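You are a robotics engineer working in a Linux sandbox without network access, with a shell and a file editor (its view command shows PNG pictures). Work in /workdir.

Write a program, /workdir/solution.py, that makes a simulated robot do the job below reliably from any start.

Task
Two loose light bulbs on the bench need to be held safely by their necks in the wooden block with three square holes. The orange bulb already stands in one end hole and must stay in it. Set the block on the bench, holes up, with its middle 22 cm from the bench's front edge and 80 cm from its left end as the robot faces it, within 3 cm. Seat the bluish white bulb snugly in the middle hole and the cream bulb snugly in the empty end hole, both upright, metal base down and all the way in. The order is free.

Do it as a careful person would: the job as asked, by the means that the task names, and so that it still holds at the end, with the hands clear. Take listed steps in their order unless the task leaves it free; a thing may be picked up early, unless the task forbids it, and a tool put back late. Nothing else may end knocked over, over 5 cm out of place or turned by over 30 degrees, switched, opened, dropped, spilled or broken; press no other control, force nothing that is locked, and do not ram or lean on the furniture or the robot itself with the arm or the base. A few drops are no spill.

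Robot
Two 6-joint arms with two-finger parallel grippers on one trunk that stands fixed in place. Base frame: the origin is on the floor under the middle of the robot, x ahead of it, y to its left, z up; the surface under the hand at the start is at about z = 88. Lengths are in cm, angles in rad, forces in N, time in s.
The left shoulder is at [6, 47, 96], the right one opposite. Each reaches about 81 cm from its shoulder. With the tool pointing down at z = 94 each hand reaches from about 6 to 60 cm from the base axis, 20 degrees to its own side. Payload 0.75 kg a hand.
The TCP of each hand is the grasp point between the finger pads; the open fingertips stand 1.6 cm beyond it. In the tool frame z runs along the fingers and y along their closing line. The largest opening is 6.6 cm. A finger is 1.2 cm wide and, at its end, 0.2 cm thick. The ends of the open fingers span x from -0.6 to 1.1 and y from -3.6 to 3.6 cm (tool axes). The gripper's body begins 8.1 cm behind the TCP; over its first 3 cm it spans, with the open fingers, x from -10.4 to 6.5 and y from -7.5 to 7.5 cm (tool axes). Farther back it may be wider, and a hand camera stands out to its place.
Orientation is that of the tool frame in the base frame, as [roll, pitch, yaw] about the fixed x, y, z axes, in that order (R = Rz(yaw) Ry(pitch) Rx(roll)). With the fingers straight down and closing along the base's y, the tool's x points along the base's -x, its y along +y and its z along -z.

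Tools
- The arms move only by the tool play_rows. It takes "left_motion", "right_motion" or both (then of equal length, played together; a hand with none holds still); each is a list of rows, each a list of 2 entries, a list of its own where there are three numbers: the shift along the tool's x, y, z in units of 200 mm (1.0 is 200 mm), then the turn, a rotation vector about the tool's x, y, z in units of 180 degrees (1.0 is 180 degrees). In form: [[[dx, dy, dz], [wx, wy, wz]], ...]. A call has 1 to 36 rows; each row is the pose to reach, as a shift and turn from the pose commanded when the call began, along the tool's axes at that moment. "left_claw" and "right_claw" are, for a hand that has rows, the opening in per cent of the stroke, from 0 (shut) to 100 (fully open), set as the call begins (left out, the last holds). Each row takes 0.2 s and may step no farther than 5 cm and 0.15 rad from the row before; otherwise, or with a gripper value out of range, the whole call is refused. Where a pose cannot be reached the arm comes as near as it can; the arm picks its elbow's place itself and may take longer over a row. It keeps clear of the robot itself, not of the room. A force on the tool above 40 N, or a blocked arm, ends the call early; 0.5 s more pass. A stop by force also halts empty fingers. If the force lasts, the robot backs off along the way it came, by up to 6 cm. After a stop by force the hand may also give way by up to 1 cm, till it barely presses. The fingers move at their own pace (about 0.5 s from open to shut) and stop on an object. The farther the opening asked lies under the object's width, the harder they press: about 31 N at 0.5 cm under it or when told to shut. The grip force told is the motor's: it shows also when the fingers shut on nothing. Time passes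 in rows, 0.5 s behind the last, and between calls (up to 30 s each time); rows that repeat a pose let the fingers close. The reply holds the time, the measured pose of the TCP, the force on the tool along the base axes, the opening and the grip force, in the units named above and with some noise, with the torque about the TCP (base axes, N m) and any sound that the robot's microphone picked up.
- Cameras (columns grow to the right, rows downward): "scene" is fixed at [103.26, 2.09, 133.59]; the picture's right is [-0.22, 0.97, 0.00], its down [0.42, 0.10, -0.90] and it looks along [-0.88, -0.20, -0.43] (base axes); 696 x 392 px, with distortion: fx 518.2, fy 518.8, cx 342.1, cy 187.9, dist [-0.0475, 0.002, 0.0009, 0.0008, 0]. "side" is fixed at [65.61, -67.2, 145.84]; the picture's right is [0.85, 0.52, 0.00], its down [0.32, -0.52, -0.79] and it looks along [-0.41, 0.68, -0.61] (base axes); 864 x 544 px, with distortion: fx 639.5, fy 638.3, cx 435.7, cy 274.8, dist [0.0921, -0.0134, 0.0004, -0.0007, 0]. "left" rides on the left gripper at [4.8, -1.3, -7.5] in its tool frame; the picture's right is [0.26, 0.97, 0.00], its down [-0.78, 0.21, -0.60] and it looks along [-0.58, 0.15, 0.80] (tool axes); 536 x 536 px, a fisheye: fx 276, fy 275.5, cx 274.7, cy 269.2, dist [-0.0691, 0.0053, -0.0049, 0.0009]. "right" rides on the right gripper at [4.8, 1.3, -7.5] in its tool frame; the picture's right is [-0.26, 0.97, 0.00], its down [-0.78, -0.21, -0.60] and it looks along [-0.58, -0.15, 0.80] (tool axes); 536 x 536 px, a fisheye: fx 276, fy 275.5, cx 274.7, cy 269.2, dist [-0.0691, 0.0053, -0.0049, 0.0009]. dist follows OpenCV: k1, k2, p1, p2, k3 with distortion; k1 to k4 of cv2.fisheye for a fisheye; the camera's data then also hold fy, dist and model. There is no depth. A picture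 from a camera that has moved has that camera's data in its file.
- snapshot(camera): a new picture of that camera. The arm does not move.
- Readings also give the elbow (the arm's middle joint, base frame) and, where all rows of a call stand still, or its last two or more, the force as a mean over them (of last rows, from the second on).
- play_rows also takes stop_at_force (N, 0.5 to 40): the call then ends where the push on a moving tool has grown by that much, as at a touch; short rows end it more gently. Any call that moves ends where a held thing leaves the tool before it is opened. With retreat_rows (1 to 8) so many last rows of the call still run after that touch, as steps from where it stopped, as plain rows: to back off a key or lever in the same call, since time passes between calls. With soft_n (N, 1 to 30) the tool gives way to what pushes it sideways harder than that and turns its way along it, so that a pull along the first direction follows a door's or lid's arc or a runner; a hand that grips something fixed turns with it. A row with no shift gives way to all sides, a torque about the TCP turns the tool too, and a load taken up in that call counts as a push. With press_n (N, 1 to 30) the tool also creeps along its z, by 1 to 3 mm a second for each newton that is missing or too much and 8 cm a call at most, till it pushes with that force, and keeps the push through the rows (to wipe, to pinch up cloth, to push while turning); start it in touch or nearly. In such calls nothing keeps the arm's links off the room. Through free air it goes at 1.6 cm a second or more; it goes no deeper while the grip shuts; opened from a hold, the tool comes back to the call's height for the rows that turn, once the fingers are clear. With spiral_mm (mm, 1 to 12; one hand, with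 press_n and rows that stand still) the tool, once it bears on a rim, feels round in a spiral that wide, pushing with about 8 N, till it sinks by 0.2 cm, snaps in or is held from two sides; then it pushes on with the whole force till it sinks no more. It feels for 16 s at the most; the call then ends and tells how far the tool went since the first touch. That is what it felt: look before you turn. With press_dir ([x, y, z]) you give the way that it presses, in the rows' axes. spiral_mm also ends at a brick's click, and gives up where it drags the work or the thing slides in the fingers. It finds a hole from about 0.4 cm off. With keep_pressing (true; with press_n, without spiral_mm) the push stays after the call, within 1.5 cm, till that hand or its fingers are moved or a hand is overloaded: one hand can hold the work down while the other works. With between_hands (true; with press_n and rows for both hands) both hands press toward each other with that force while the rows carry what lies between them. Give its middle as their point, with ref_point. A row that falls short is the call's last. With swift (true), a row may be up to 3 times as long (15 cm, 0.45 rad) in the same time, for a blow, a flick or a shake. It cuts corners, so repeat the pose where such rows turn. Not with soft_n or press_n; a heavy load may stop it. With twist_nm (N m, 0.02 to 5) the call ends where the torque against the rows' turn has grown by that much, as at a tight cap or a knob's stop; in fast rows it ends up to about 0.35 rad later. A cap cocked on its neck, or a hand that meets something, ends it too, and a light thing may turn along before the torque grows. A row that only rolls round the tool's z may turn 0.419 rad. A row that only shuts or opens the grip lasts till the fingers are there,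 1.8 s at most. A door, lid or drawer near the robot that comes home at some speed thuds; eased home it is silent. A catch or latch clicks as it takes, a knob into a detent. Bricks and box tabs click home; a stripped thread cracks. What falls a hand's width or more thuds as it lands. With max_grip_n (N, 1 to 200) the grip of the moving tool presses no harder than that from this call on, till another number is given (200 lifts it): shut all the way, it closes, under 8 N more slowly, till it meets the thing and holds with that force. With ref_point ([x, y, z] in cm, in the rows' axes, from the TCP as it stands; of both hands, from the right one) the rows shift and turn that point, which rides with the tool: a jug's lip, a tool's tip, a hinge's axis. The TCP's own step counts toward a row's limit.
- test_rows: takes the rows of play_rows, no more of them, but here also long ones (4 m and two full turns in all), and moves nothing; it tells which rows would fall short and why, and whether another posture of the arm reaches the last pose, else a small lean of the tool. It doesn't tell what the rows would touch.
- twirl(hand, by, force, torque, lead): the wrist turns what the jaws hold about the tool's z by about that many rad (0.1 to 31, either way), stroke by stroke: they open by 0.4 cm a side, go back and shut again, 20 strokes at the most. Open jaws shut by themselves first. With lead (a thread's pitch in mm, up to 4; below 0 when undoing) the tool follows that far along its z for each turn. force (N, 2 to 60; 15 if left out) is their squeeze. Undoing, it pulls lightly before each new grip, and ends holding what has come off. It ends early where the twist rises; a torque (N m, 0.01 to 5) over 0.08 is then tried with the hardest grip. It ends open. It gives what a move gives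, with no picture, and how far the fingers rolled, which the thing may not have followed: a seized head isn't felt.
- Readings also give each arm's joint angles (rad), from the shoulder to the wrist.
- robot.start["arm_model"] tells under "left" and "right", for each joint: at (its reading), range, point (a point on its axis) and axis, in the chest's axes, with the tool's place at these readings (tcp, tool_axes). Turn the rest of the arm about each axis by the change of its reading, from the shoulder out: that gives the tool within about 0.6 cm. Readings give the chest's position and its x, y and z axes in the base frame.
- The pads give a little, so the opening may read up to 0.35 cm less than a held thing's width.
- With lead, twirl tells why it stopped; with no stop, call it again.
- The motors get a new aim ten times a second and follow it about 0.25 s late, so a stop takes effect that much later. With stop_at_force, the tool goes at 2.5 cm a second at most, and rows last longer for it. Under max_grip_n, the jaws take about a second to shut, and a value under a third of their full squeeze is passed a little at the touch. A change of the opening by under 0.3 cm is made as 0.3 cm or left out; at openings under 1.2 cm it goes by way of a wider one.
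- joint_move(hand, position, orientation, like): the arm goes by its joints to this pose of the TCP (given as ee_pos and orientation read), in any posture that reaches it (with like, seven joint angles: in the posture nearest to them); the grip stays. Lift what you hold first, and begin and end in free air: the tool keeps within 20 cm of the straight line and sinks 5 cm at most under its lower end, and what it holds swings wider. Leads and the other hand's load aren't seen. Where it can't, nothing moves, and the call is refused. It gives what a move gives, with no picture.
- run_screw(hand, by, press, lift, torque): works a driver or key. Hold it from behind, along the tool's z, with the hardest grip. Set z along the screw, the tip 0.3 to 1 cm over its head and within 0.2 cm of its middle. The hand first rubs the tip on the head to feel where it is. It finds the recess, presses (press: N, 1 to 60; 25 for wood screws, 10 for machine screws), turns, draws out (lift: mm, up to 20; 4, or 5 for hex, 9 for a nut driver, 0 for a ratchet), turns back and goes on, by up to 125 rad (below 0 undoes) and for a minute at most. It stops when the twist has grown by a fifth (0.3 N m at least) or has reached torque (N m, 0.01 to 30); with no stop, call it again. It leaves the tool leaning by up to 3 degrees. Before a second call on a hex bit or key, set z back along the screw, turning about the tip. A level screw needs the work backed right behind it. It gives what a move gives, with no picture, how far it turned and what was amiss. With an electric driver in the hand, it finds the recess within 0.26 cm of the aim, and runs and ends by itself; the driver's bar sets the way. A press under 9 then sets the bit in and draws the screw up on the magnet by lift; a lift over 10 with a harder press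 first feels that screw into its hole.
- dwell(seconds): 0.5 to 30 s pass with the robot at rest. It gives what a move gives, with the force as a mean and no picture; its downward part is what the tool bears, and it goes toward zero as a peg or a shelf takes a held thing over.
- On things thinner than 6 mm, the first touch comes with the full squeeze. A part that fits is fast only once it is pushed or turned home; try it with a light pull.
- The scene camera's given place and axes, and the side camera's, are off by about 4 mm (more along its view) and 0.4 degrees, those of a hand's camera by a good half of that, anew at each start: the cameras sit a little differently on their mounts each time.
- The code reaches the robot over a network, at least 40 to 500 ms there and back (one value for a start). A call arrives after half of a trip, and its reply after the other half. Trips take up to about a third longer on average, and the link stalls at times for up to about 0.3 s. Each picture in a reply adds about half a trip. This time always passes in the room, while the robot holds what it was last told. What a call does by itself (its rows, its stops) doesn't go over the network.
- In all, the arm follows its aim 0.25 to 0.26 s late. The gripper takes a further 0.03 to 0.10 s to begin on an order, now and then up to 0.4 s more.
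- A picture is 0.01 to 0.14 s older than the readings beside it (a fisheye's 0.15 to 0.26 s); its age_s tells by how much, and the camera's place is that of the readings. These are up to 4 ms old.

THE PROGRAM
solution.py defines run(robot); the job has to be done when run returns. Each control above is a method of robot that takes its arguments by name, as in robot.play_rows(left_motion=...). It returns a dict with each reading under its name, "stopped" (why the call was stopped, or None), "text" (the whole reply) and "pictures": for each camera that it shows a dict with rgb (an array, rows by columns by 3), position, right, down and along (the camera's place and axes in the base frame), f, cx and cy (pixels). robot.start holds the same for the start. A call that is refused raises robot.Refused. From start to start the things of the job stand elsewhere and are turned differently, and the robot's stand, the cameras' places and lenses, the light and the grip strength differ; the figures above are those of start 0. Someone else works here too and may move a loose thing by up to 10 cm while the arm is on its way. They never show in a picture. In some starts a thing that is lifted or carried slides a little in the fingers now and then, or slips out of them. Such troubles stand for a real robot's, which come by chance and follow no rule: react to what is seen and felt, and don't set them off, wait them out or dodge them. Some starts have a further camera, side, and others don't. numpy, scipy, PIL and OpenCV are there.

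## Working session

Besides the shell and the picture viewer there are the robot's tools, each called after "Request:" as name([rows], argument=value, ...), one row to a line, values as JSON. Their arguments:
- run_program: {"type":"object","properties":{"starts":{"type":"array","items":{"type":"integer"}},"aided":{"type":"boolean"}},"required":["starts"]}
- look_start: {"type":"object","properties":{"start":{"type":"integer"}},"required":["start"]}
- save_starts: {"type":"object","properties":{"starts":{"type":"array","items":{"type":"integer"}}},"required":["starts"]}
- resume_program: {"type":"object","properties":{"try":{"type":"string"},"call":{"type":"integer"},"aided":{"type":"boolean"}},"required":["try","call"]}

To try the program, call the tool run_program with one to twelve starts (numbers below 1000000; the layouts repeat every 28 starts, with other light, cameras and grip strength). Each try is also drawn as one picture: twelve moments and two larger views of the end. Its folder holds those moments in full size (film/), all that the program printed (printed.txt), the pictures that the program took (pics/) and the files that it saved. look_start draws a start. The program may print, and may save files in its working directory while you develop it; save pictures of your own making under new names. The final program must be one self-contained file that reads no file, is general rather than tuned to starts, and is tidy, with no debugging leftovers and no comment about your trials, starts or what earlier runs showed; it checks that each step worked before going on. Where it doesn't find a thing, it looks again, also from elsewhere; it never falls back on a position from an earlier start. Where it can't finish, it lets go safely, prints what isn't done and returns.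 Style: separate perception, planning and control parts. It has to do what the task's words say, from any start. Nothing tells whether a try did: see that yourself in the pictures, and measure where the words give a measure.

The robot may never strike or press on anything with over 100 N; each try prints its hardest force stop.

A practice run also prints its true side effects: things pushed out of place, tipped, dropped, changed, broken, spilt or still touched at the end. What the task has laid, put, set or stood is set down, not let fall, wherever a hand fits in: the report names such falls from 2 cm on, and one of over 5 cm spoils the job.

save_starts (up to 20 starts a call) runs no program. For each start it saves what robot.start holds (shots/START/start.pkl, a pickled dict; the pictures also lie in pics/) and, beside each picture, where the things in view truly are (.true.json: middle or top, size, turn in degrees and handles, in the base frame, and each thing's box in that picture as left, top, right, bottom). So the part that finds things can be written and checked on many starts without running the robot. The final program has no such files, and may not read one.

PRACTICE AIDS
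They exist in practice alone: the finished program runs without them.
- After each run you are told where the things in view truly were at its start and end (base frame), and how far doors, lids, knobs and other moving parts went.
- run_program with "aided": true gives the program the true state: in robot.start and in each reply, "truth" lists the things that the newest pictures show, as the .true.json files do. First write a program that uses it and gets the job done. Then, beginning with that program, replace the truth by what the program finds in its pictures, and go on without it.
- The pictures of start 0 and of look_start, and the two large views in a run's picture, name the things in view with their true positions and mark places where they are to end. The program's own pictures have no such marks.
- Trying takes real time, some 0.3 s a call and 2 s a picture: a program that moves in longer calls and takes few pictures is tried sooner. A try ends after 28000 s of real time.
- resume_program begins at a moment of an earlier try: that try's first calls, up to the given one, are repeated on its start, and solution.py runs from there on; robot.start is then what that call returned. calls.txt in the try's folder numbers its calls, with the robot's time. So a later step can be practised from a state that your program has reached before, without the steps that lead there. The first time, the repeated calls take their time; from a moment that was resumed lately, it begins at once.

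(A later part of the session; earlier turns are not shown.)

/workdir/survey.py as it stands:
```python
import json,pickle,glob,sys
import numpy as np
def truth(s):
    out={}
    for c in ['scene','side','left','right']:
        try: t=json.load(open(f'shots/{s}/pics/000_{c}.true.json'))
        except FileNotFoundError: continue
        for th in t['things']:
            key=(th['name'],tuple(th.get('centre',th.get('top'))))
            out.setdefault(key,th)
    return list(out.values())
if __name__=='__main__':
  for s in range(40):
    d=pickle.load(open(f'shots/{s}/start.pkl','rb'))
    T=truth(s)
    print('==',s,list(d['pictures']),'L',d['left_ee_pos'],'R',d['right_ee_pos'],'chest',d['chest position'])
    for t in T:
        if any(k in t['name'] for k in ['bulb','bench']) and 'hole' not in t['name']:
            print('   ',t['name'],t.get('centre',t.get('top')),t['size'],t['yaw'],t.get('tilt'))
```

```bash
cd /workdir; mkdir -p tmp; cat > mont.py <<'E'
import sys,pickle,cv2,numpy as np
cam=sys.argv[1]; a,b=int(sys.argv[2]),int(sys.argv[3]); cols=int(sys.argv[4]); sc=float(sys.argv[5])
ims=[]
for s in range(a,b):
    d=pickle.load(open(f'shots/{s}/start.pkl','rb'))
    im=d['pictures'][cam]['rgb'][:,:,::-1].copy()
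    im=cv2.resize(im,None,fx=sc,fy=sc,interpolation=cv2.INTER_AREA)
    cv2.putText(im,str(s),(5,20),0,0.7,(0,255,255),2)
    ims.append(im)
h=max(i.shape[0] for i in ims); w=max(i.shape[1] for i in ims)
rows=(len(ims)+cols-1)//cols
M=np.zeros((rows*h,cols*w,3),np.uint8)
for k,i in enumerate(ims): M[k//cols*h:k//cols*h+i.shape[0],k%cols*w:k%cols*w+i.shape[1]]=i
cv2.imwrite(f'tmp/m_{cam}_{a}.png',M)
E
python3 mont.py scene 0 12 3 0.9; python3 mont.py side 0 12 3 0.7; python3 mont.py scene 12 28 4 0.7;python3 mont.py side 12 28 4 0.55
python3 -c "
import pickle
for s in range(40):
    d=pickle.load(open(f'shots/{s}/start.pkl','rb'))
    print(s,[(c,p['position'].round(0).tolist(),p['along'].round(2).tolist(),p['f'],p['rgb'].shape[:2]) for c,p in d['pictures'].items() if c in ('scene','side')], d['pictures']['left']['f'],d['pictures']['left']['rgb'].shape, d['arm_model']['left']['point'][1])
"
```

```text
0 [('scene', [103.0, 2.0, 134.0], [-0.88, -0.2, -0.43], 518.2, (392, 696)), ('side', [66.0, -67.0, 146.0], [-0.41, 0.68, -0.61], 639.5, (544, 864))] 276.0 (536, 536, 3) [6.0, 47.0, 0.0]
1 [('scene', [89.0, 36.0, 131.0], [-0.8, -0.47, -0.37], 518.2, (392, 696)), ('side', [97.0, -63.0, 166.0], [-0.61, 0.53, -0.59], 719.7, (544, 864))] 276.0 (536, 536, 3) [6.0, 47.0, 0.0]
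2 [('scene', [99.0, 31.0, 123.0], [-0.79, -0.55, -0.28], 518.2, (392, 696)), ('side', [101.0, -32.0, 145.0], [-0.76, 0.23, -0.61], 719.7, (544, 864))] 276.0 (536, 536, 3) [6.0, 47.0, 0.0]
3 [('scene', [59.0, -74.0, 133.0], [-0.38, 0.81, -0.44], 460.8, (392, 696)), ('side', [95.0, 23.0, 155.0], [-0.75, -0.29, -0.59], 719.7, (544, 864))] 276.0 (536, 536, 3) [6.0, 47.0, 0.0]
4 [('scene', [91.0, 30.0, 129.0], [-0.83, -0.43, -0.37], 518.2, (392, 696)), ('side', [68.0, -49.0, 146.0], [-0.46, 0.64, -0.62], 643.5, (544, 864))] 276.0 (536, 536, 3) [6.0, 47.0, 0.0]
5 [('scene', [107.0, -0.0, 130.0], [-0.92, -0.13, -0.36], 518.2, (392, 696)), ('side', [77.0, -57.0, 149.0], [-0.51, 0.57, -0.64], 585.7, (544, 864))] 276.0 (536, 536, 3) [6.0, 47.0, 0.0]
6 [('scene', [147.0, -48.0, 137.0], [-0.88, 0.35, -0.32], 518.2, (392, 696)), ('side', [104.0, -10.0, 159.0], [-0.74, 0.0, -0.67], 719.7, (544, 864))] 276.0 (536, 536, 3) [6.0, 47.0, 0.0]
7 [('scene', [-3.0, -75.0, 128.0], [0.61, 0.74, -0.29], 518.2, (392, 696)), ('side', [127.0, -6.0, 183.0], [-0.72, -0.04, -0.69], 719.7, (544, 864))] 276.0 (536, 536, 3) [6.0, 47.0, 0.0]
8 [('scene', [97.0, -60.0, 128.0], [-0.72, 0.63, -0.29], 476.7, (392, 696)), ('side', [105.0, 19.0, 166.0], [-0.74, -0.15, -0.65], 660.4, (544, 864))] 276.0 (536, 536, 3) [6.0, 47.0, 0.0]
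9 [('scene', [38.0, -74.0, 133.0], [-0.19, 0.88, -0.45], 493.8, (392, 696)), ('side', [96.0, -4.0, 156.0], [-0.77, 0.12, -0.63], 658.0, (544, 864))] 276.0 (536, 536, 3) [6.0, 47.0, 0.0]
10 [('scene', [-26.0, -51.0, 120.0], [0.79, 0.58, -0.19], 518.2, (392, 696)), ('side', [72.0, -63.0, 148.0], [-0.45, 0.64, -0.62], 601.5, (544, 864))] 276.0 (536, 536, 3) [6.0, 47.0, 0.0]
11 [('scene', [122.0, 22.0, 118.0], [-0.91, -0.36, -0.18], 518.2, (392, 696)), ('side', [9.0, -83.0, 171.0], [0.29, 0.75, -0.59], 719.7, (544, 864))] 276.0 (536, 536, 3) [6.0, 47.0, 0.0]
12 [('scene', [133.0, 20.0, 130.0], [-0.93, -0.24, -0.27], 518.2, (392, 696)), ('side', [125.0, 53.0, 204.0], [-0.62, -0.39, -0.69], 719.7, (544, 864))] 276.0 (536, 536, 3) [6.0, 47.0, 0.0]
13 [('scene', [104.0, -52.0, 142.0], [-0.67, 0.52, -0.52], 467.7, (392, 696)), ('side', [114.0, 19.0, 158.0], [-0.81, -0.18, -0.56], 633.4, (544, 864))] 276.0 (536, 536, 3) [6.0, 47.0, 0.0]
14 [('scene', [119.0, -87.0, 143.0], [-0.65, 0.66, -0.38], 518.2, (392, 696)), ('side', [65.0, -53.0, 167.0], [-0.27, 0.5, -0.83], 535.6, (544, 864))] 276.0 (536, 536, 3) [6.0, 47.0, 0.0]
15 [('scene', [113.0, 46.0, 123.0], [-0.88, -0.43, -0.19], 518.2, (392, 696)), ('side', [29.0, 88.0, 201.0], [0.02, -0.74, -0.68], 719.7, (544, 864))] 276.0 (536, 536, 3) [6.0, 47.0, 0.0]
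16 [('scene', [100.0, -33.0, 130.0], [-0.83, 0.38, -0.42], 496.6, (392, 696)), ('side', [100.0, 40.0, 181.0], [-0.55, -0.46, -0.7], 719.7, (544, 864))] 276.0 (536, 536, 3) [6.0, 47.0, 0.0]
17 [('scene', [-32.0, -49.0, 130.0], [0.73, 0.61, -0.31], 518.2, (392, 696)), ('side', [98.0, 4.0, 146.0], [-0.82, -0.13, -0.56], 684.1, (544, 864))] 276.0 (536, 536, 3) [6.0, 47.0, 0.0]
18 [('scene', [101.0, -34.0, 129.0], [-0.87, 0.31, -0.39], 518.2, (392, 696)), ('side', [113.0, 9.0, 182.0], [-0.69, -0.14, -0.71], 719.7, (544, 864))] 276.0 (536, 536, 3) [6.0, 47.0, 0.0]
19 [('scene', [99.0, -24.0, 136.0], [-0.86, 0.17, -0.48], 518.2, (392, 696)), ('side', [78.0, -82.0, 175.0], [-0.36, 0.65, -0.67], 719.7, (544, 864))] 276.0 (536, 536, 3) [6.0, 47.0, 0.0]
20 [('scene', [118.0, 53.0, 141.0], [-0.78, -0.51, -0.35], 518.2, (392, 696)), ('side', [89.0, -67.0, 168.0], [-0.51, 0.58, -0.63], 719.7, (544, 864))] 276.0 (536, 536, 3) [6.0, 47.0, 0.0]
21 [('scene', [97.0, -38.0, 137.0], [-0.72, 0.48, -0.5], 469.0, (392, 696)), ('side', [108.0, -85.0, 211.0], [-0.44, 0.55, -0.71], 719.7, (544, 864))] 276.0 (536, 536, 3) [6.0, 47.0, 0.0]
22 [('scene', [93.0, -43.0, 133.0], [-0.77, 0.47, -0.43], 495.2, (392, 696)), ('side', [116.0, 52.0, 163.0], [-0.72, -0.44, -0.54], 719.7, (544, 864))] 276.0 (536, 536, 3) [6.0, 47.0, 0.0]
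23 [('scene', [101.0, 16.0, 124.0], [-0.91, -0.28, -0.3], 518.2, (392, 696)), ('side', [51.0, 34.0, 166.0], [-0.26, -0.51, -0.82], 614.1, (544, 864))] 276.0 (536, 536, 3) [6.0, 47.0, 0.0]
24 [('scene', [92.0, -68.0, 127.0], [-0.65, 0.7, -0.29], 462.4, (392, 696)), ('side', [30.0, 68.0, 172.0], [0.11, -0.78, -0.61], 719.7, (544, 864))] 276.0 (536, 536, 3) [6.0, 47.0, 0.0]
25 [('scene', [74.0, -67.0, 135.0], [-0.48, 0.74, -0.47], 466.8, (392, 696)), ('side', [105.0, -6.0, 146.0], [-0.83, 0.02, -0.56], 719.7, (544, 864))] 276.0 (536, 536, 3) [6.0, 47.0, 0.0]
26 [('scene', [109.0, 32.0, 125.0], [-0.84, -0.45, -0.29], 518.2, (392, 696)), ('side', [12.0, 55.0, 146.0], [0.36, -0.77, -0.53], 719.7, (544, 864))] 276.0 (536, 536, 3) [6.0, 47.0, 0.0]
27 [('scene', [104.0, -27.0, 133.0], [-0.81, 0.37, -0.46], 518.2, (392, 696)), ('side', [72.0, 36.0, 166.0], [-0.44, -0.44, -0.79], 617.9, (544, 864))] 276.0 (536, 536, 3) [6.0, 47.0, 0.0]
28 [('scene', [148.0, 41.0, 139.0], [-0.92, -0.27, -0.28], 518.2, (392, 696)), ('side', [21.0, 61.0, 174.0], [0.13, -0.6, -0.79], 509.9, (544, 864))] 276.0 (536, 536, 3) [6.0, 47.0, 0.0]
29 [('scene', [11.0, 71.0, 119.0], [0.33, -0.92, -0.21], 518.2, (392, 696)), ('side', [72.0, -31.0, 159.0], [-0.51, 0.4, -0.76], 588.6, (544, 864))] 276.0 (536, 536, 3) [6.0, 47.0, 0.0]
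30 [('scene', [143.0, 7.0, 140.0], [-0.92, -0.17, -0.35], 518.2, (392, 696)), ('side', [61.0, -97.0, 173.0], [-0.22, 0.75, -0.62], 719.7, (544, 864))] 276.0 (536, 536, 3) [6.0, 47.0, 0.0]
31 [('scene', [100.0, 41.0, 133.0], [-0.81, -0.48, -0.34], 518.2, (392, 696)), ('side', [81.0, 58.0, 197.0], [-0.38, -0.52, -0.77], 719.7, (544, 864))] 276.0 (536, 536, 3) [6.0, 47.0, 0.0]
32 [('scene', [75.0, -54.0, 127.0], [-0.59, 0.71, -0.38], 507.3, (392, 696)), ('side', [-8.0, 41.0, 155.0], [0.53, -0.59, -0.61], 719.7, (544, 864))] 276.0 (536, 536, 3) [6.0, 47.0, 0.0]
33 [('scene', [110.0, 5.0, 121.0], [-0.95, -0.2, -0.22], 518.2, (392, 696)), ('side', [88.0, -43.0, 150.0], [-0.65, 0.4, -0.64], 618.2, (544, 864))] 276.0 (536, 536, 3) [6.0, 47.0, 0.0]
34 [('scene', [110.0, -44.0, 132.0], [-0.79, 0.44, -0.43], 518.2, (392, 696)), ('side', [128.0, 24.0, 179.0], [-0.74, -0.26, -0.63], 719.7, (544, 864))] 276.0 (536, 536, 3) [6.0, 47.0, 0.0]
35 [('scene', [98.0, -61.0, 133.0], [-0.7, 0.56, -0.44], 482.7, (392, 696)), ('side', [125.0, -2.0, 184.0], [-0.71, -0.08, -0.7], 719.7, (544, 864))] 276.0 (536, 536, 3) [6.0, 47.0, 0.0]
36 [('scene', [63.0, -77.0, 137.0], [-0.34, 0.84, -0.42], 465.7, (392, 696)), ('side', [103.0, -33.0, 157.0], [-0.71, 0.34, -0.62], 711.3, (544, 864))] 276.0 (536, 536, 3) [6.0, 47.0, 0.0]
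37 [('scene', [87.0, -45.0, 128.0], [-0.79, 0.47, -0.39], 510.5, (392, 696)), ('side', [61.0, -93.0, 167.0], [-0.26, 0.76, -0.6], 719.7, (544, 864))] 276.0 (536, 536, 3) [6.0, 47.0, 0.0]
38 [('scene', [110.0, 2.0, 136.0], [-0.89, -0.12, -0.43], 518.2, (392, 696)), ('side', [142.0, -72.0, 197.0], [-0.66, 0.41, -0.62], 719.7, (544, 864))] 276.0 (536, 536, 3) [6.0, 47.0, 0.0]
39 [('scene', [21.0, 71.0, 133.0], [0.24, -0.9, -0.36], 518.2, (392, 696)), ('side', [102.0, -8.0, 154.0], [-0.74, 0.07, -0.66], 671.1, (544, 864))] 276.0 (536, 536, 3) [6.0, 47.0, 0.0]
```

View /workdir/tmp/m_scene_0.png

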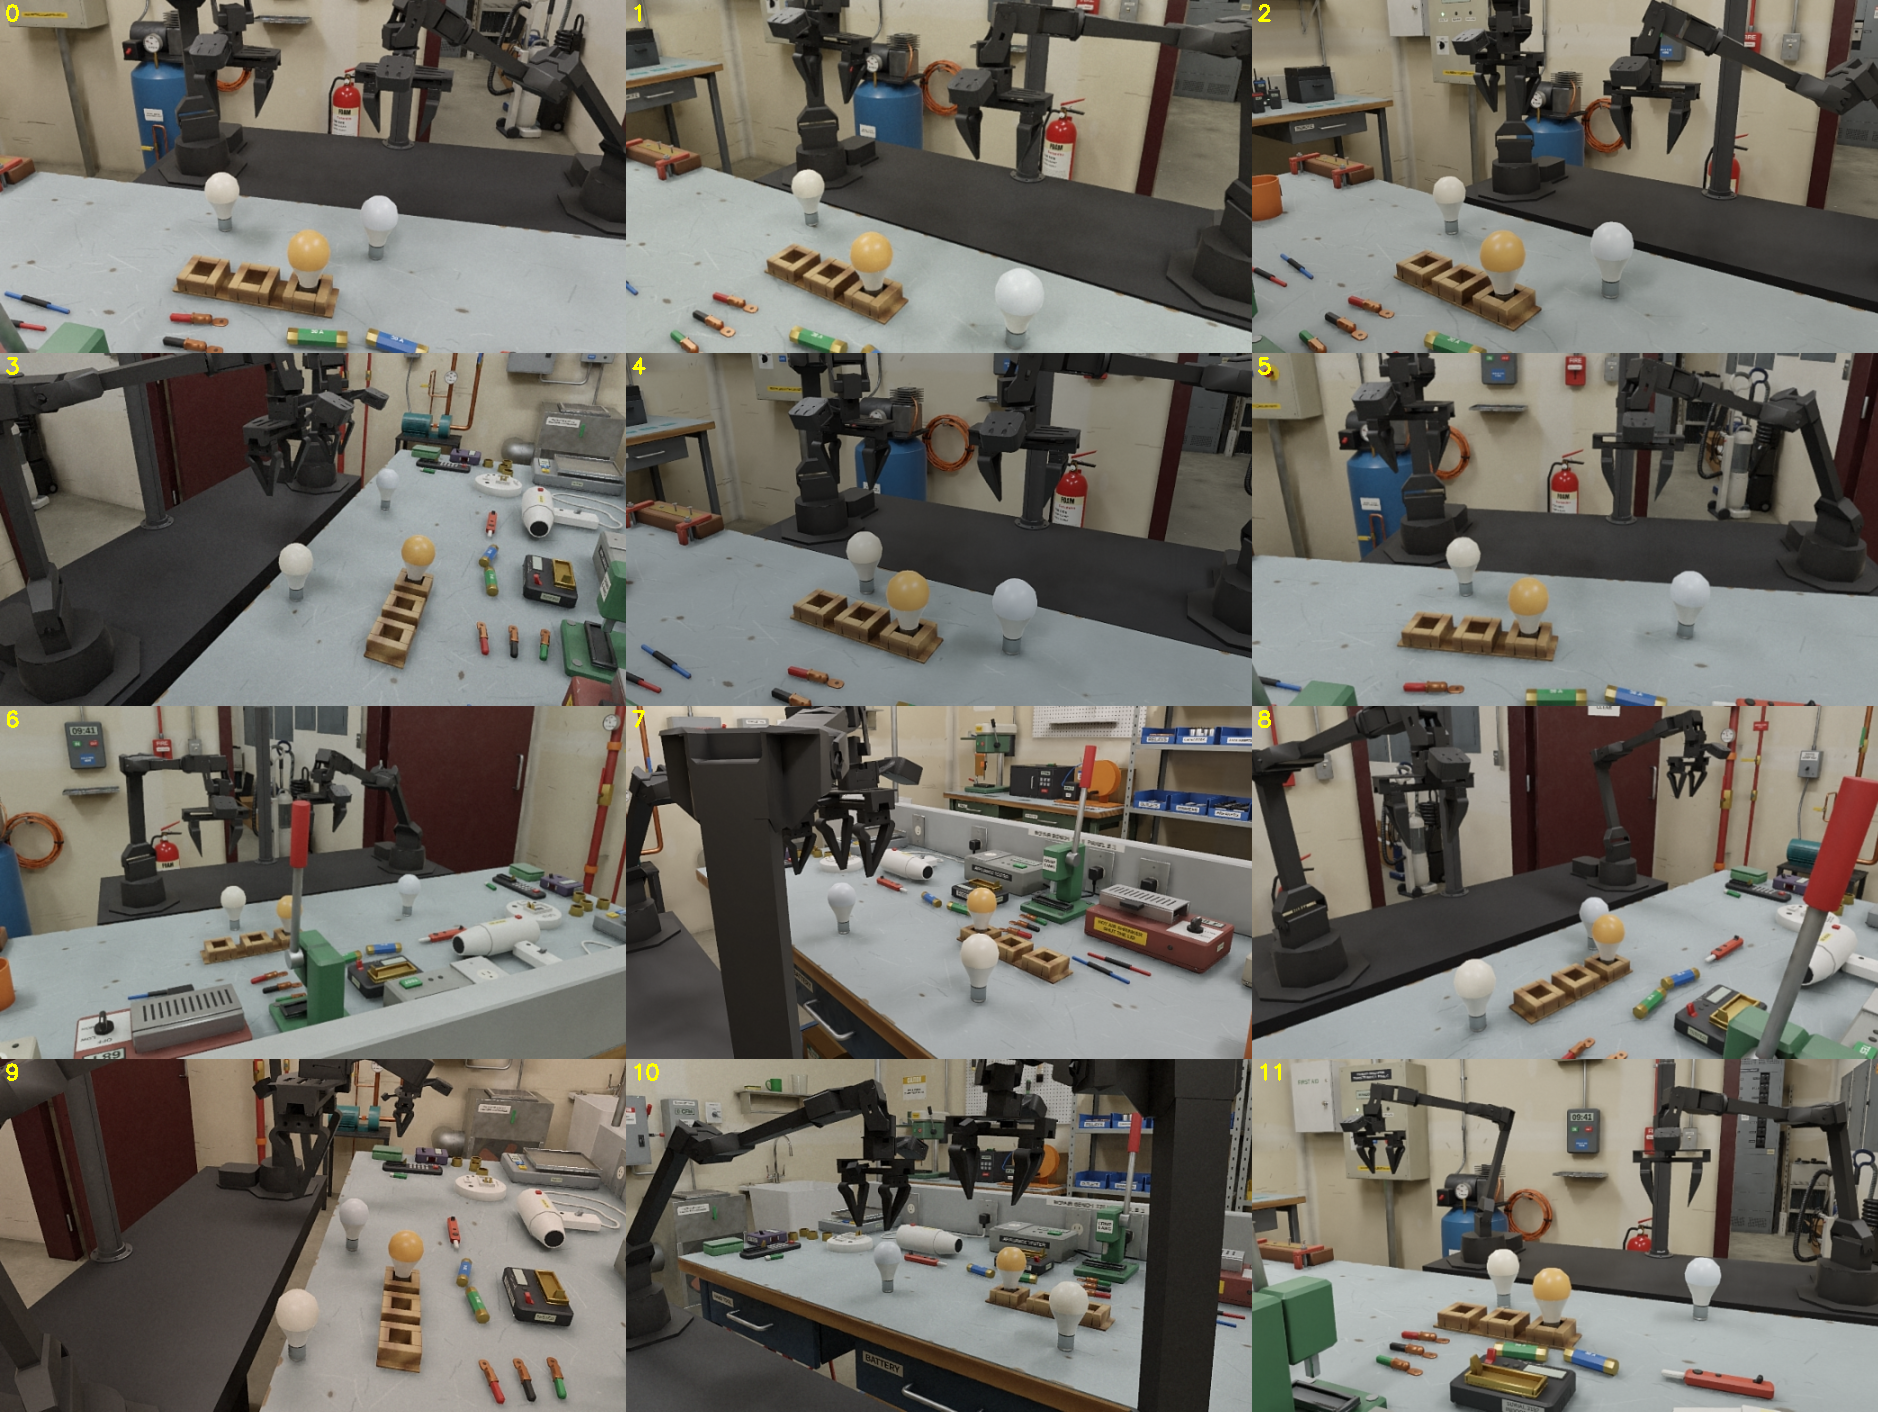

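View /workdir/tmp/m_side_0.png

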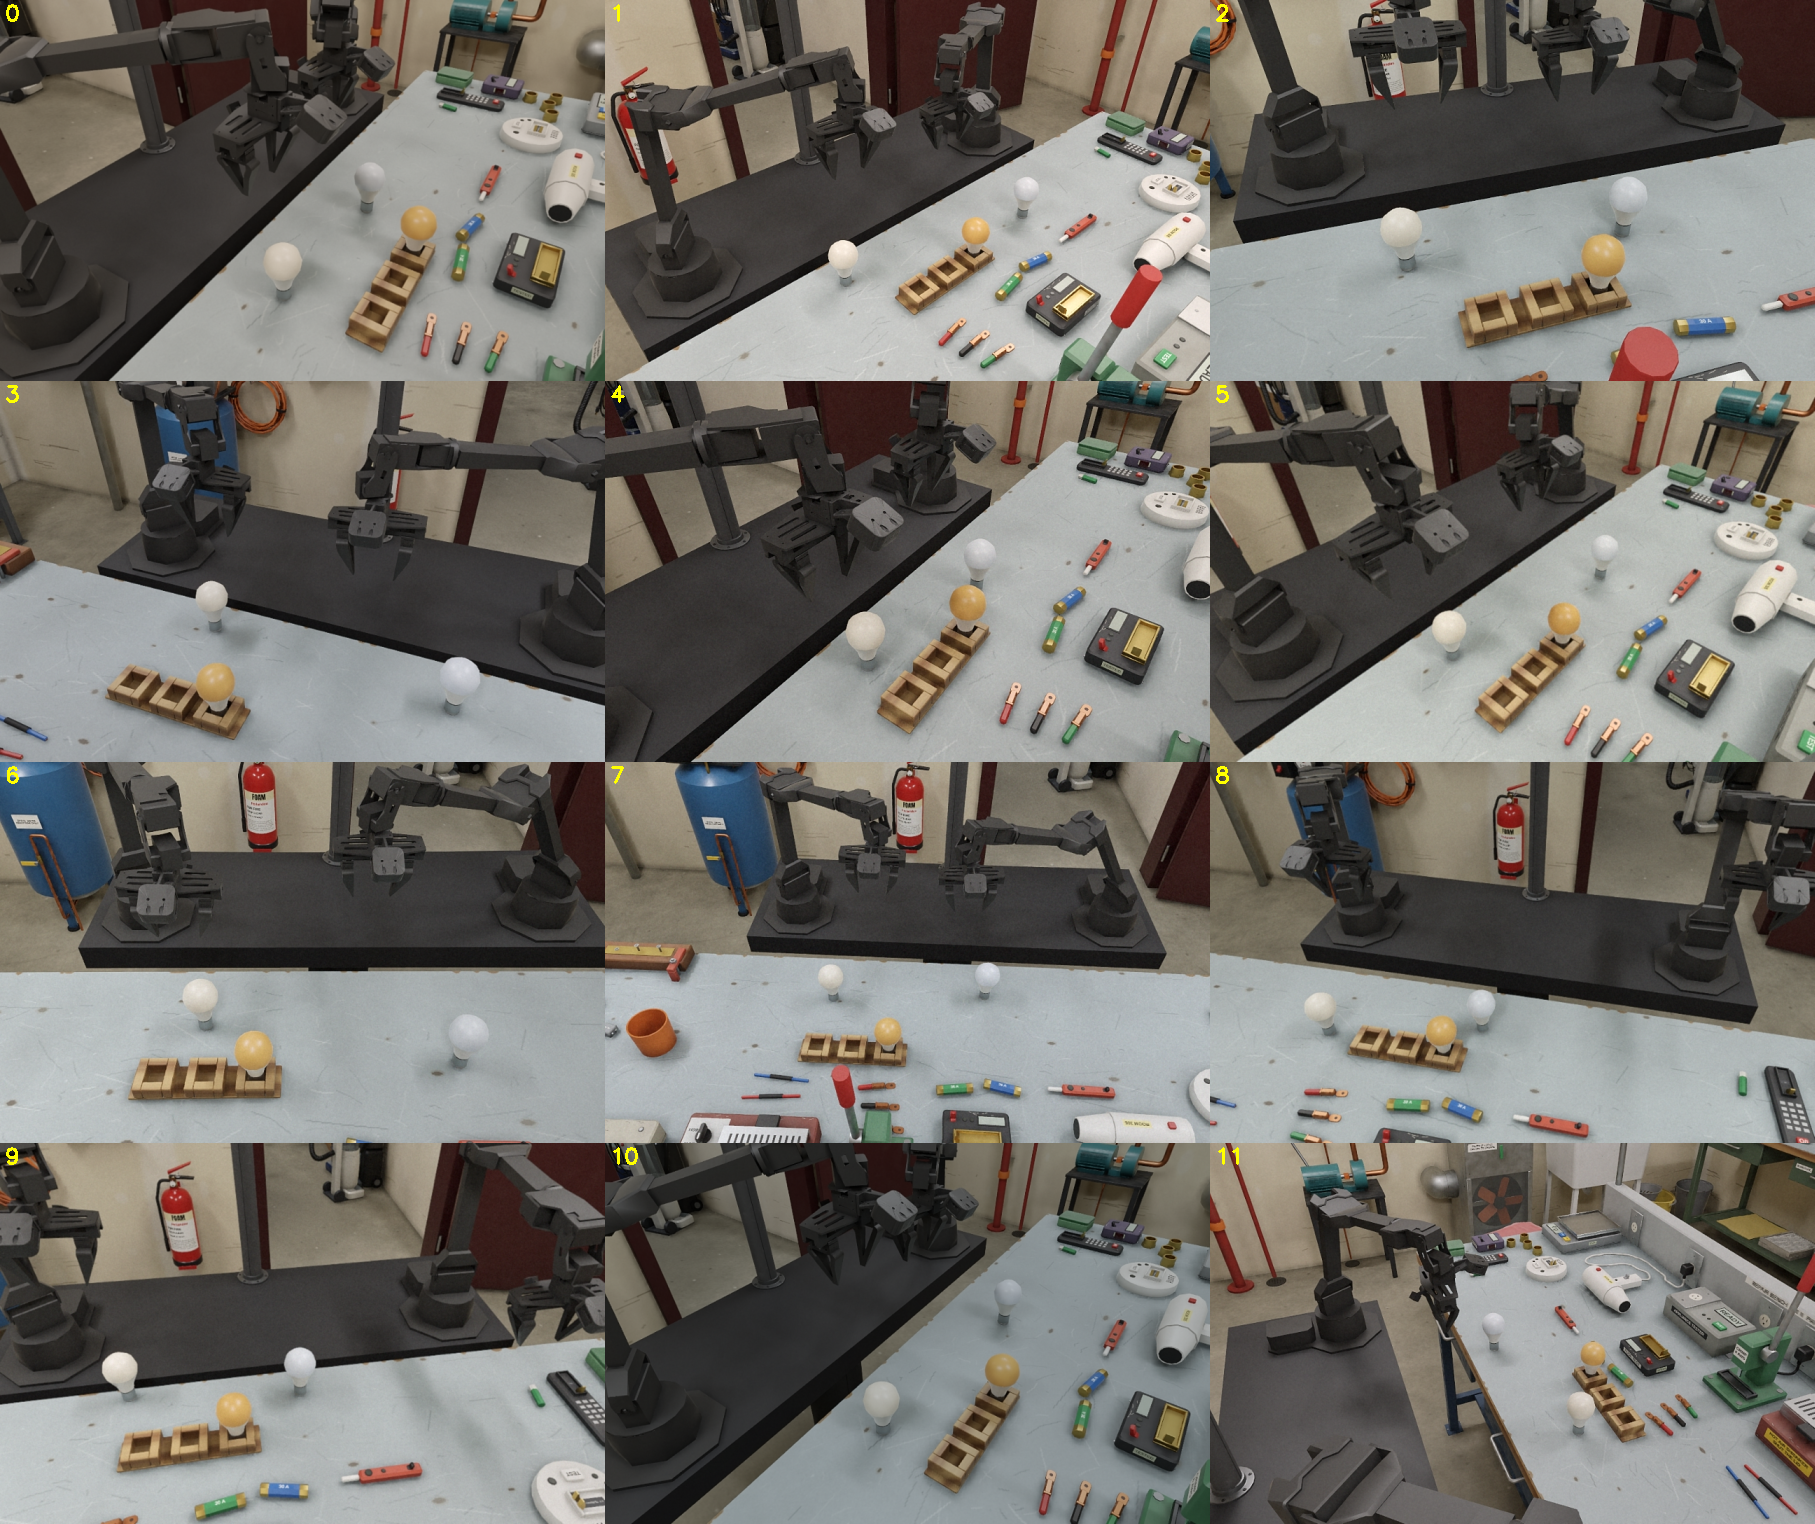

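```bash
cd /workdir; cat > common.py <<'E'
import pickle,cv2,numpy as np,json
from survey import truth
def load(s): return pickle.load(open(f'shots/{s}/start.pkl','rb'))
def project(cam,P):
    P=np.atleast_2d(np.asarray(P,float))-np.asarray(cam['position'])
    x,y,z=P@np.asarray(cam['right']),P@np.asarray(cam['down']),P@np.asarray(cam['along'])
    d=cam['dist']
    if cam['model']=='fisheye':
        r=np.hypot(x,y); th=np.arctan2(r,z)
        td=th*(1+d[0]*th**2+d[1]*th**4+d[2]*th**6+d[3]*th**8)
        u,v=x/r*td,y/r*td
    else:
        a,b=x/z,y/z; r2=a*a+b*b; k=1+d[0]*r2+d[1]*r2*r2+d[4]*r2**3
        u=a*k+2*d[2]*a*b+d[3]*(r2+2*a*a); v=b*k+d[2]*(r2+2*b*b)+2*d[3]*a*b
    return np.stack([cam['f']*u+cam['cx'],cam['fy']*v+cam['cy']],-1)
E
python3 -c "
from common import *
ims=[]
for s,c in [(2,'side'),(4,'side'),(9,'scene'),(25,'side'),(23,'side'),(17,'side')]:
    d=load(s); T=truth(s); b=[t for t in T if t['name']=='bulb holding block'][0]
    cam=d['pictures'][c]; u=project(cam,b['centre'])[0].astype(int)
    im=cv2.copyMakeBorder(cam['rgb'][:,:,::-1],200,200,200,200,cv2.BORDER_CONSTANT)
    cr=im[u[1]+200-120:u[1]+200+80,u[0]+200-140:u[0]+200+140]
    ims.append(cv2.resize(cr,None,fx=3,fy=3,interpolation=cv2.INTER_CUBIC))
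cv2.imwrite('tmp/a.png',np.vstack([np.hstack(ims[i:i+2]) for i in (0,2,4)]))
"
```

```text
(no output)
```

View /workdir/tmp/a.png

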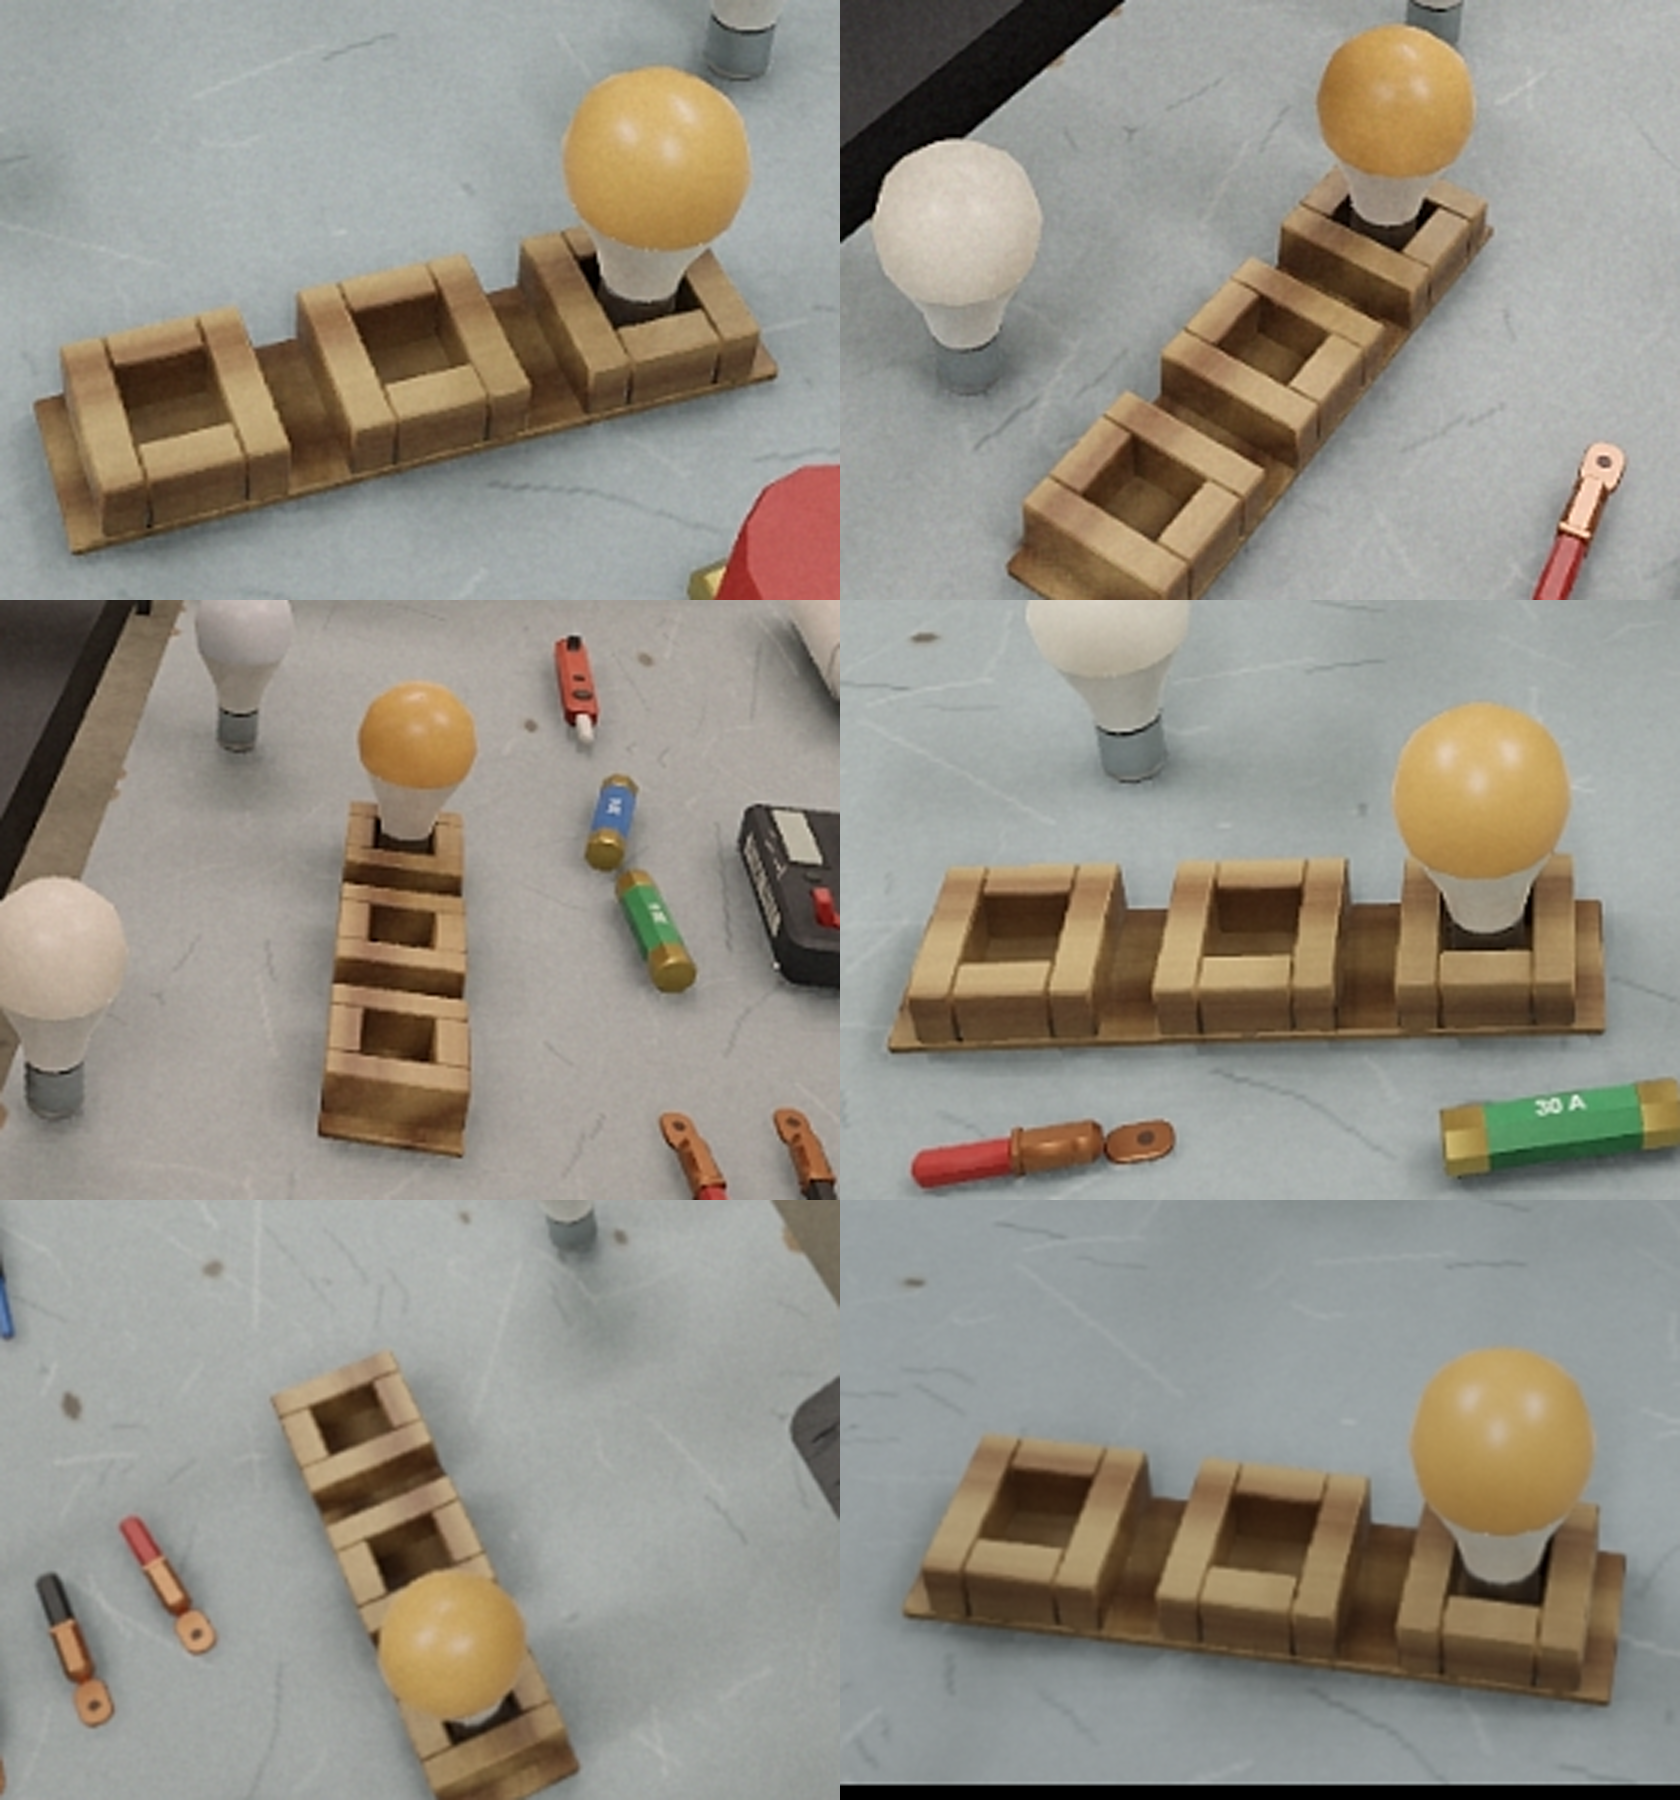

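Request:
look_start(start=15)

```text
time_s: 0.0
left_ee_pos: [39.65, 47.08, 109.04]
left_orientation: [3.141, -0.009, 3.14]
left_force: [1.3, 0.1, 0.8]
left_moment: [0.01, 0.0, 0.02]
left_opening: 6.59
left_grasp_force: 0.0
left_joint angles: [-0.002, -0.066, 0.0, 1.546, 0.0, 1.67, -0.003]
left_elbow: [10.0, 47.01, 126.31]
right_ee_pos: [33.02, -33.84, 109.57]
right_orientation: [-3.136, -0.007, -3.14]
right_force: [0.0, 0.1, -0.5]
right_moment: [0.02, -0.02, 0.01]
right_opening: 6.59
right_grasp_force: 0.0
right_joint angles: [0.456, -0.183, 0.0, 1.656, -0.002, 1.679, 0.452]
right_elbow: [6.43, -46.81, 126.59]
chest position: [-0.01, -0.01, 96.0]
chest axes: [[1.0, 0.0, 0.0], [0.0, 1.0, 0.0], [0.0, 0.0, 1.0]]
pictures: runs/003_start15/pics/000_scene.png, runs/003_start15/pics/000_right.png, runs/003_start15/pics/000_left.png, runs/003_start15/pics/000_side.png
```

View /workdir/runs/003_start15/pics/000_side.png

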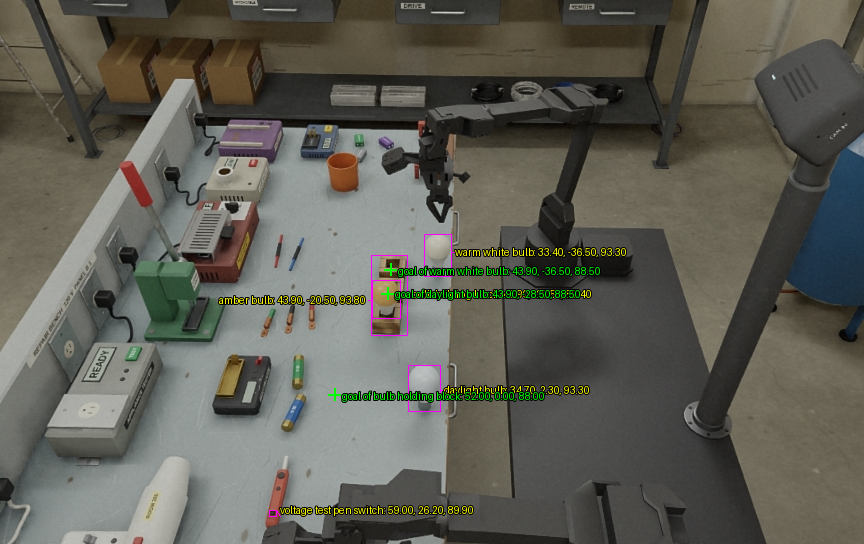

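View /workdir/runs/003_start15/pics/000_left.png

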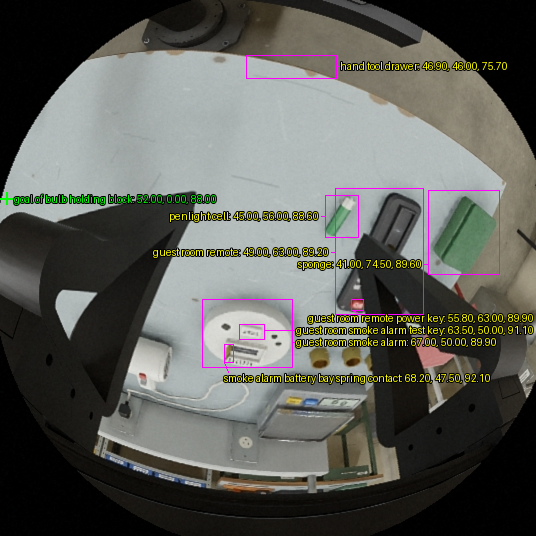

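```bash
cd /workdir; cat > calib0.py <<'E'
from common import *
from scipy.optimize import least_squares
from scipy.spatial.transform import Rotation as Ro
import itertools
def corners(t):
    c=np.array(t['centre']); s=np.array(t['size'])/2; R=Ro.from_euler('z',t['yaw'],degrees=True).as_matrix()
    return np.array([c+R@(s*k) for k in itertools.product([-1,1],repeat=3)])
def moved(cam,x):
    R=Ro.from_rotvec(x[3:]).as_matrix(); c=dict(cam)
    c['position']=np.array(cam['position'])+x[:3]
    for k in('right','down','along'): c[k]=R@np.array(cam[k])
    return c
def fit(cam,things):
    th=[t for t in things if 'box' in t and 'size' in t and 'centre' in t and t.get('tilt',0)==0]
    H,W=cam['rgb'].shape[:2]
    def res(x):
        c=moved(cam,x); r=[]
        for t in th:
            u=project(c,corners(t)); b=np.array([*u.min(0),*u.max(0)]); bb=np.array(t['box'])
            ok=(bb>1)&(bb<np.array([W,H,W,H])-2)
            r+=list((b-bb)*ok)
        return np.array(r)
    o=least_squares(res,np.zeros(6),loss='soft_l1')
    return o.x,np.median(abs(o.fun)),len(th)
if __name__=='__main__':
  for s in range(0,20):
    d=load(s); out=f'{s:2d} '
    for c in ['scene','left','right']:
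        T=json.load(open(f'shots/{s}/pics/000_{c}.true.json'))['things']
        x,e,n=fit(d['pictures'][c],T)
        out+=f"{c[0]} {np.round(x[:3],1)} {np.round(np.degrees(x[3:]),1)} e{e:.1f} n{n} | "
    print(out)
E
python3 calib0.py; python3 -c "
import json
for t in json.load(open('/workdir/shots/0/pics/000_right.true.json'))['things']: print(t['name'],t.get('centre'),t.get('box'))"
```

```text
 0 s [ 1.  -1.5  2.2] [ 1.6 -0.3 -1. ] e2.2 n10 | l [-0.2  0.3  7.4] [ 0.1  9.8 -5.1] e4.3 n10 | r [2.4 0.5 4.4] [-2.1  7.7  1.3] e1.1 n8 | 
 1 s [1.6 0.2 2.3] [ 1.1  0.5 -0.4] e2.5 n9 | l [ 0.6 -0.6  3.8] [ 0.4  3.9 -1.6] e2.7 n8 | r [0.6 4.2 4. ] [-8.5  1.   0.2] e1.0 n6 | 
 2 s [2.1 0.4 1.5] [ 0.7  0.7 -1.1] e1.9 n8 | l [-0.9 -1.3  4.7] [1.5 2.2 3. ] e2.5 n6 | r [2.4 0.5 5.8] [-0.   6.9 -1.1] e4.7 n7 | 
 3 s [ 1.4 -1.5  2.2] [-0.8  0.9 -0.1] e0.9 n10 | l [ 0.8 -1.5  2.2] [ 1.  -1.2  4.8] e1.6 n6 | r [2.8 0.3 7.4] [0.  6.8 0.4] e3.5 n9 | 
 4 s [ 1.3 -1.1  2.1] [ 1.2 -0.1 -1.2] e2.5 n9 | l [1.4 1.6 4.7] [-0.6  9.4 -1. ] e5.5 n10 | r [1.8 0.7 3.8] [-1.6  4.3  0.3] e1.8 n8 | 
 5 s [-0.2 -1.4  1. ] [ 1.   0.2 -0.5] e1.0 n11 | l [0.3 0.4 1.7] [-1.6 -2.1 -2.7] e1.4 n7 | r [ 0.6 -0.3  1.1] [ 2.7  2.1 -0.3] e1.9 n8 | 
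 6 s [ 1.9 -0.9 -1. ] [0.2 1.1 0.1] e1.3 n10 | l [6.8 5.2 7.5] [-9.3 15.4  0.8] e1.5 n4 | r [1.7 0.1 5.6] [-1.8  6.4  1.9] e2.8 n9 | 
 7 s [-3.9 -1.8  3.4] [-0.7  0.1 -1. ] e1.3 n6 | l [-2.1 -1.9  4.2] [2.3 0.5 2.7] e2.5 n5 | r [1.7 0.9 5.4] [-2.9  4.3  0. ] e2.9 n6 | 
 8 s [ 4.1 -0.8  2. ] [-0.9  1.2  0.6] e1.2 n8 | l [ 2.6 -3.9  3.5] [3.7 6.8 0.8] e0.9 n7 | r [-0.9  2.2  1.3] [-1.8 -0.6 -2.9] e1.5 n5 | 
 9 s [ 1.3 -2.1  2.7] [-0.9  0.8 -0.4] e1.1 n8 | l [-0.9  0.8  0.2] [-0.4 -1.9 -0.3] e1.7 n5 | r [0.6 2.9 4.1] [-6.9  2.3 -4.4] e4.9 n3 | 
10 s [-3.  -0.5  1.8] [-0.5  0.2  0.3] e2.0 n6 | l [-1.9  2.9  2.9] [-3.8  3.2 -6. ] e1.3 n5 | r [ 3.3 -1.3  6.1] [ 4.2  9.7 -0. ] e3.6 n5 | 
11 s [ 1.6 -1.   0.1] [ 0.6  0.2 -1.3] e1.7 n6 | l [-1.4 -2.9  2.9] [3.  0.2 4. ] e2.6 n6 | r [0. 0. 0.] [0. 0. 0.] enan n0 | 
12 s [ 1.1 -0.7  1.2] [-0.5 -0.1 -0. ] e1.6 n10 | l [-2.  -1.8  5.7] [0.9 2.5 0.6] e3.3 n10 | r [-0.2 -0.1  3.5] [ 1.7  4.9 -3.6] e3.4 n9 | 
13 s [2.9 2.1 5.1] [-2.1 -0.7  1.1] e2.2 n7 | l [-2.6  0.3 -0. ] [-3.3 -5.5 -3.6] e1.3 n6 | r [10.8  8.4  7.5] [-11.8  18.9  -0.4] e3.7 n4 | 
14 s [13.3  3.   4. ] [-2.5  2.3  4.7] e2.0 n5 | l [-2.4 -1.6  2.7] [2.3 1.  0.3] e1.7 n4 | r [ 4.6 -0.4 12.2] [ 7.7 17.8  0.6] e1.1 n3 | 
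15 s [ 0.8  0.6 -5.1] [0.1 4.  0.7] e0.8 n6 | l [-1.2 -5.  -2. ] [ 8.8 -1.4  1.3] e1.1 n3 | r [4.8 6.8 4.3] [-8.  10.6 -2.5] e2.5 n3 | 
16 s [1.  0.6 1. ] [-0.6  0.5  1. ] e1.9 n8 | l [-0.5  1.8  2.5] [ 1.8  2.7 -5.7] e4.0 n9 | r [ 0.6 -0.7  2.6] [-0.5 -0.4  5.7] e1.7 n8 | 
17 s [ 0.1 -1.8  1.1] [0.2 0.5 0.6] e2.4 n10 | l [1.5 0.5 2.6] [ 1.7  5.3 -0.5] e1.5 n7 | r [0.1 1.  3.8] [-1.3  1.7  2.9] e2.5 n9 | 
18 s [ 4.1  1.9 -0.9] [-0.8  3.3  2.2] e2.8 n7 | l [-0.7 -0.9  5.7] [-1.1  5.1  6.1] e2.6 n7 | r [2.4 0.4 9.5] [-0.  10.1  3. ] e6.2 n5 | 
19 s [ 1.9 -0.2 -0.2] [0.2 1.6 0. ] e2.0 n7 | l [2.1 1.1 3.9] [-0.8  7.   0.3] e1.7 n7 | r [ 1.3 -0.2  2.2] [-1.8  0.9  1.7] e1.6 n5 | 
bulb holding block [52.4, -17.2, 89.4] [284, 257, 451, 321]
repair bench top None None
daylight bulb [39.7, -0.8, 93.3] [467, 160, 534, 221]
middle bulb block hole None None
warm white bulb [37.6, -27.9, 93.3] [233, 177, 306, 251]
right bulb block hole None None
amber bulb [52.4, -9.2, 93.8] None
cable lug [60.0, -22.7, 88.6] [314, 313, 365, 336]
cartridge fuse [59.0, 3.7, 89.0] [465, 283, 499, 297]
cartridge fuse [60.0, -6.3, 89.0] None
battery drawer [41.9, -15.0, 75.7] [293, 50, 395, 84]
cable lug [64.5, -21.5, 88.6] [324, 333, 373, 351]
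voltage test pen [58.5, 20.0, 88.8] None
voltage test pen switch [58.5, 24.9, 89.9] None
sleeved wire splice [62.5, -47.0, 88.3] [177, 346, 232, 358]
cable lug [69.0, -20.3, 88.6] [334, 350, 377, 364]
numpy/_core/fromnumeric.py:3860: RuntimeWarning: Mean of empty slice.
  return _methods._mean(a, axis=axis, dtype=dtype,
numpy/_core/_methods.py:144: RuntimeWarning: invalid value encountered in scalar divide
  ret = ret.dtype.type(ret / rcount)
```

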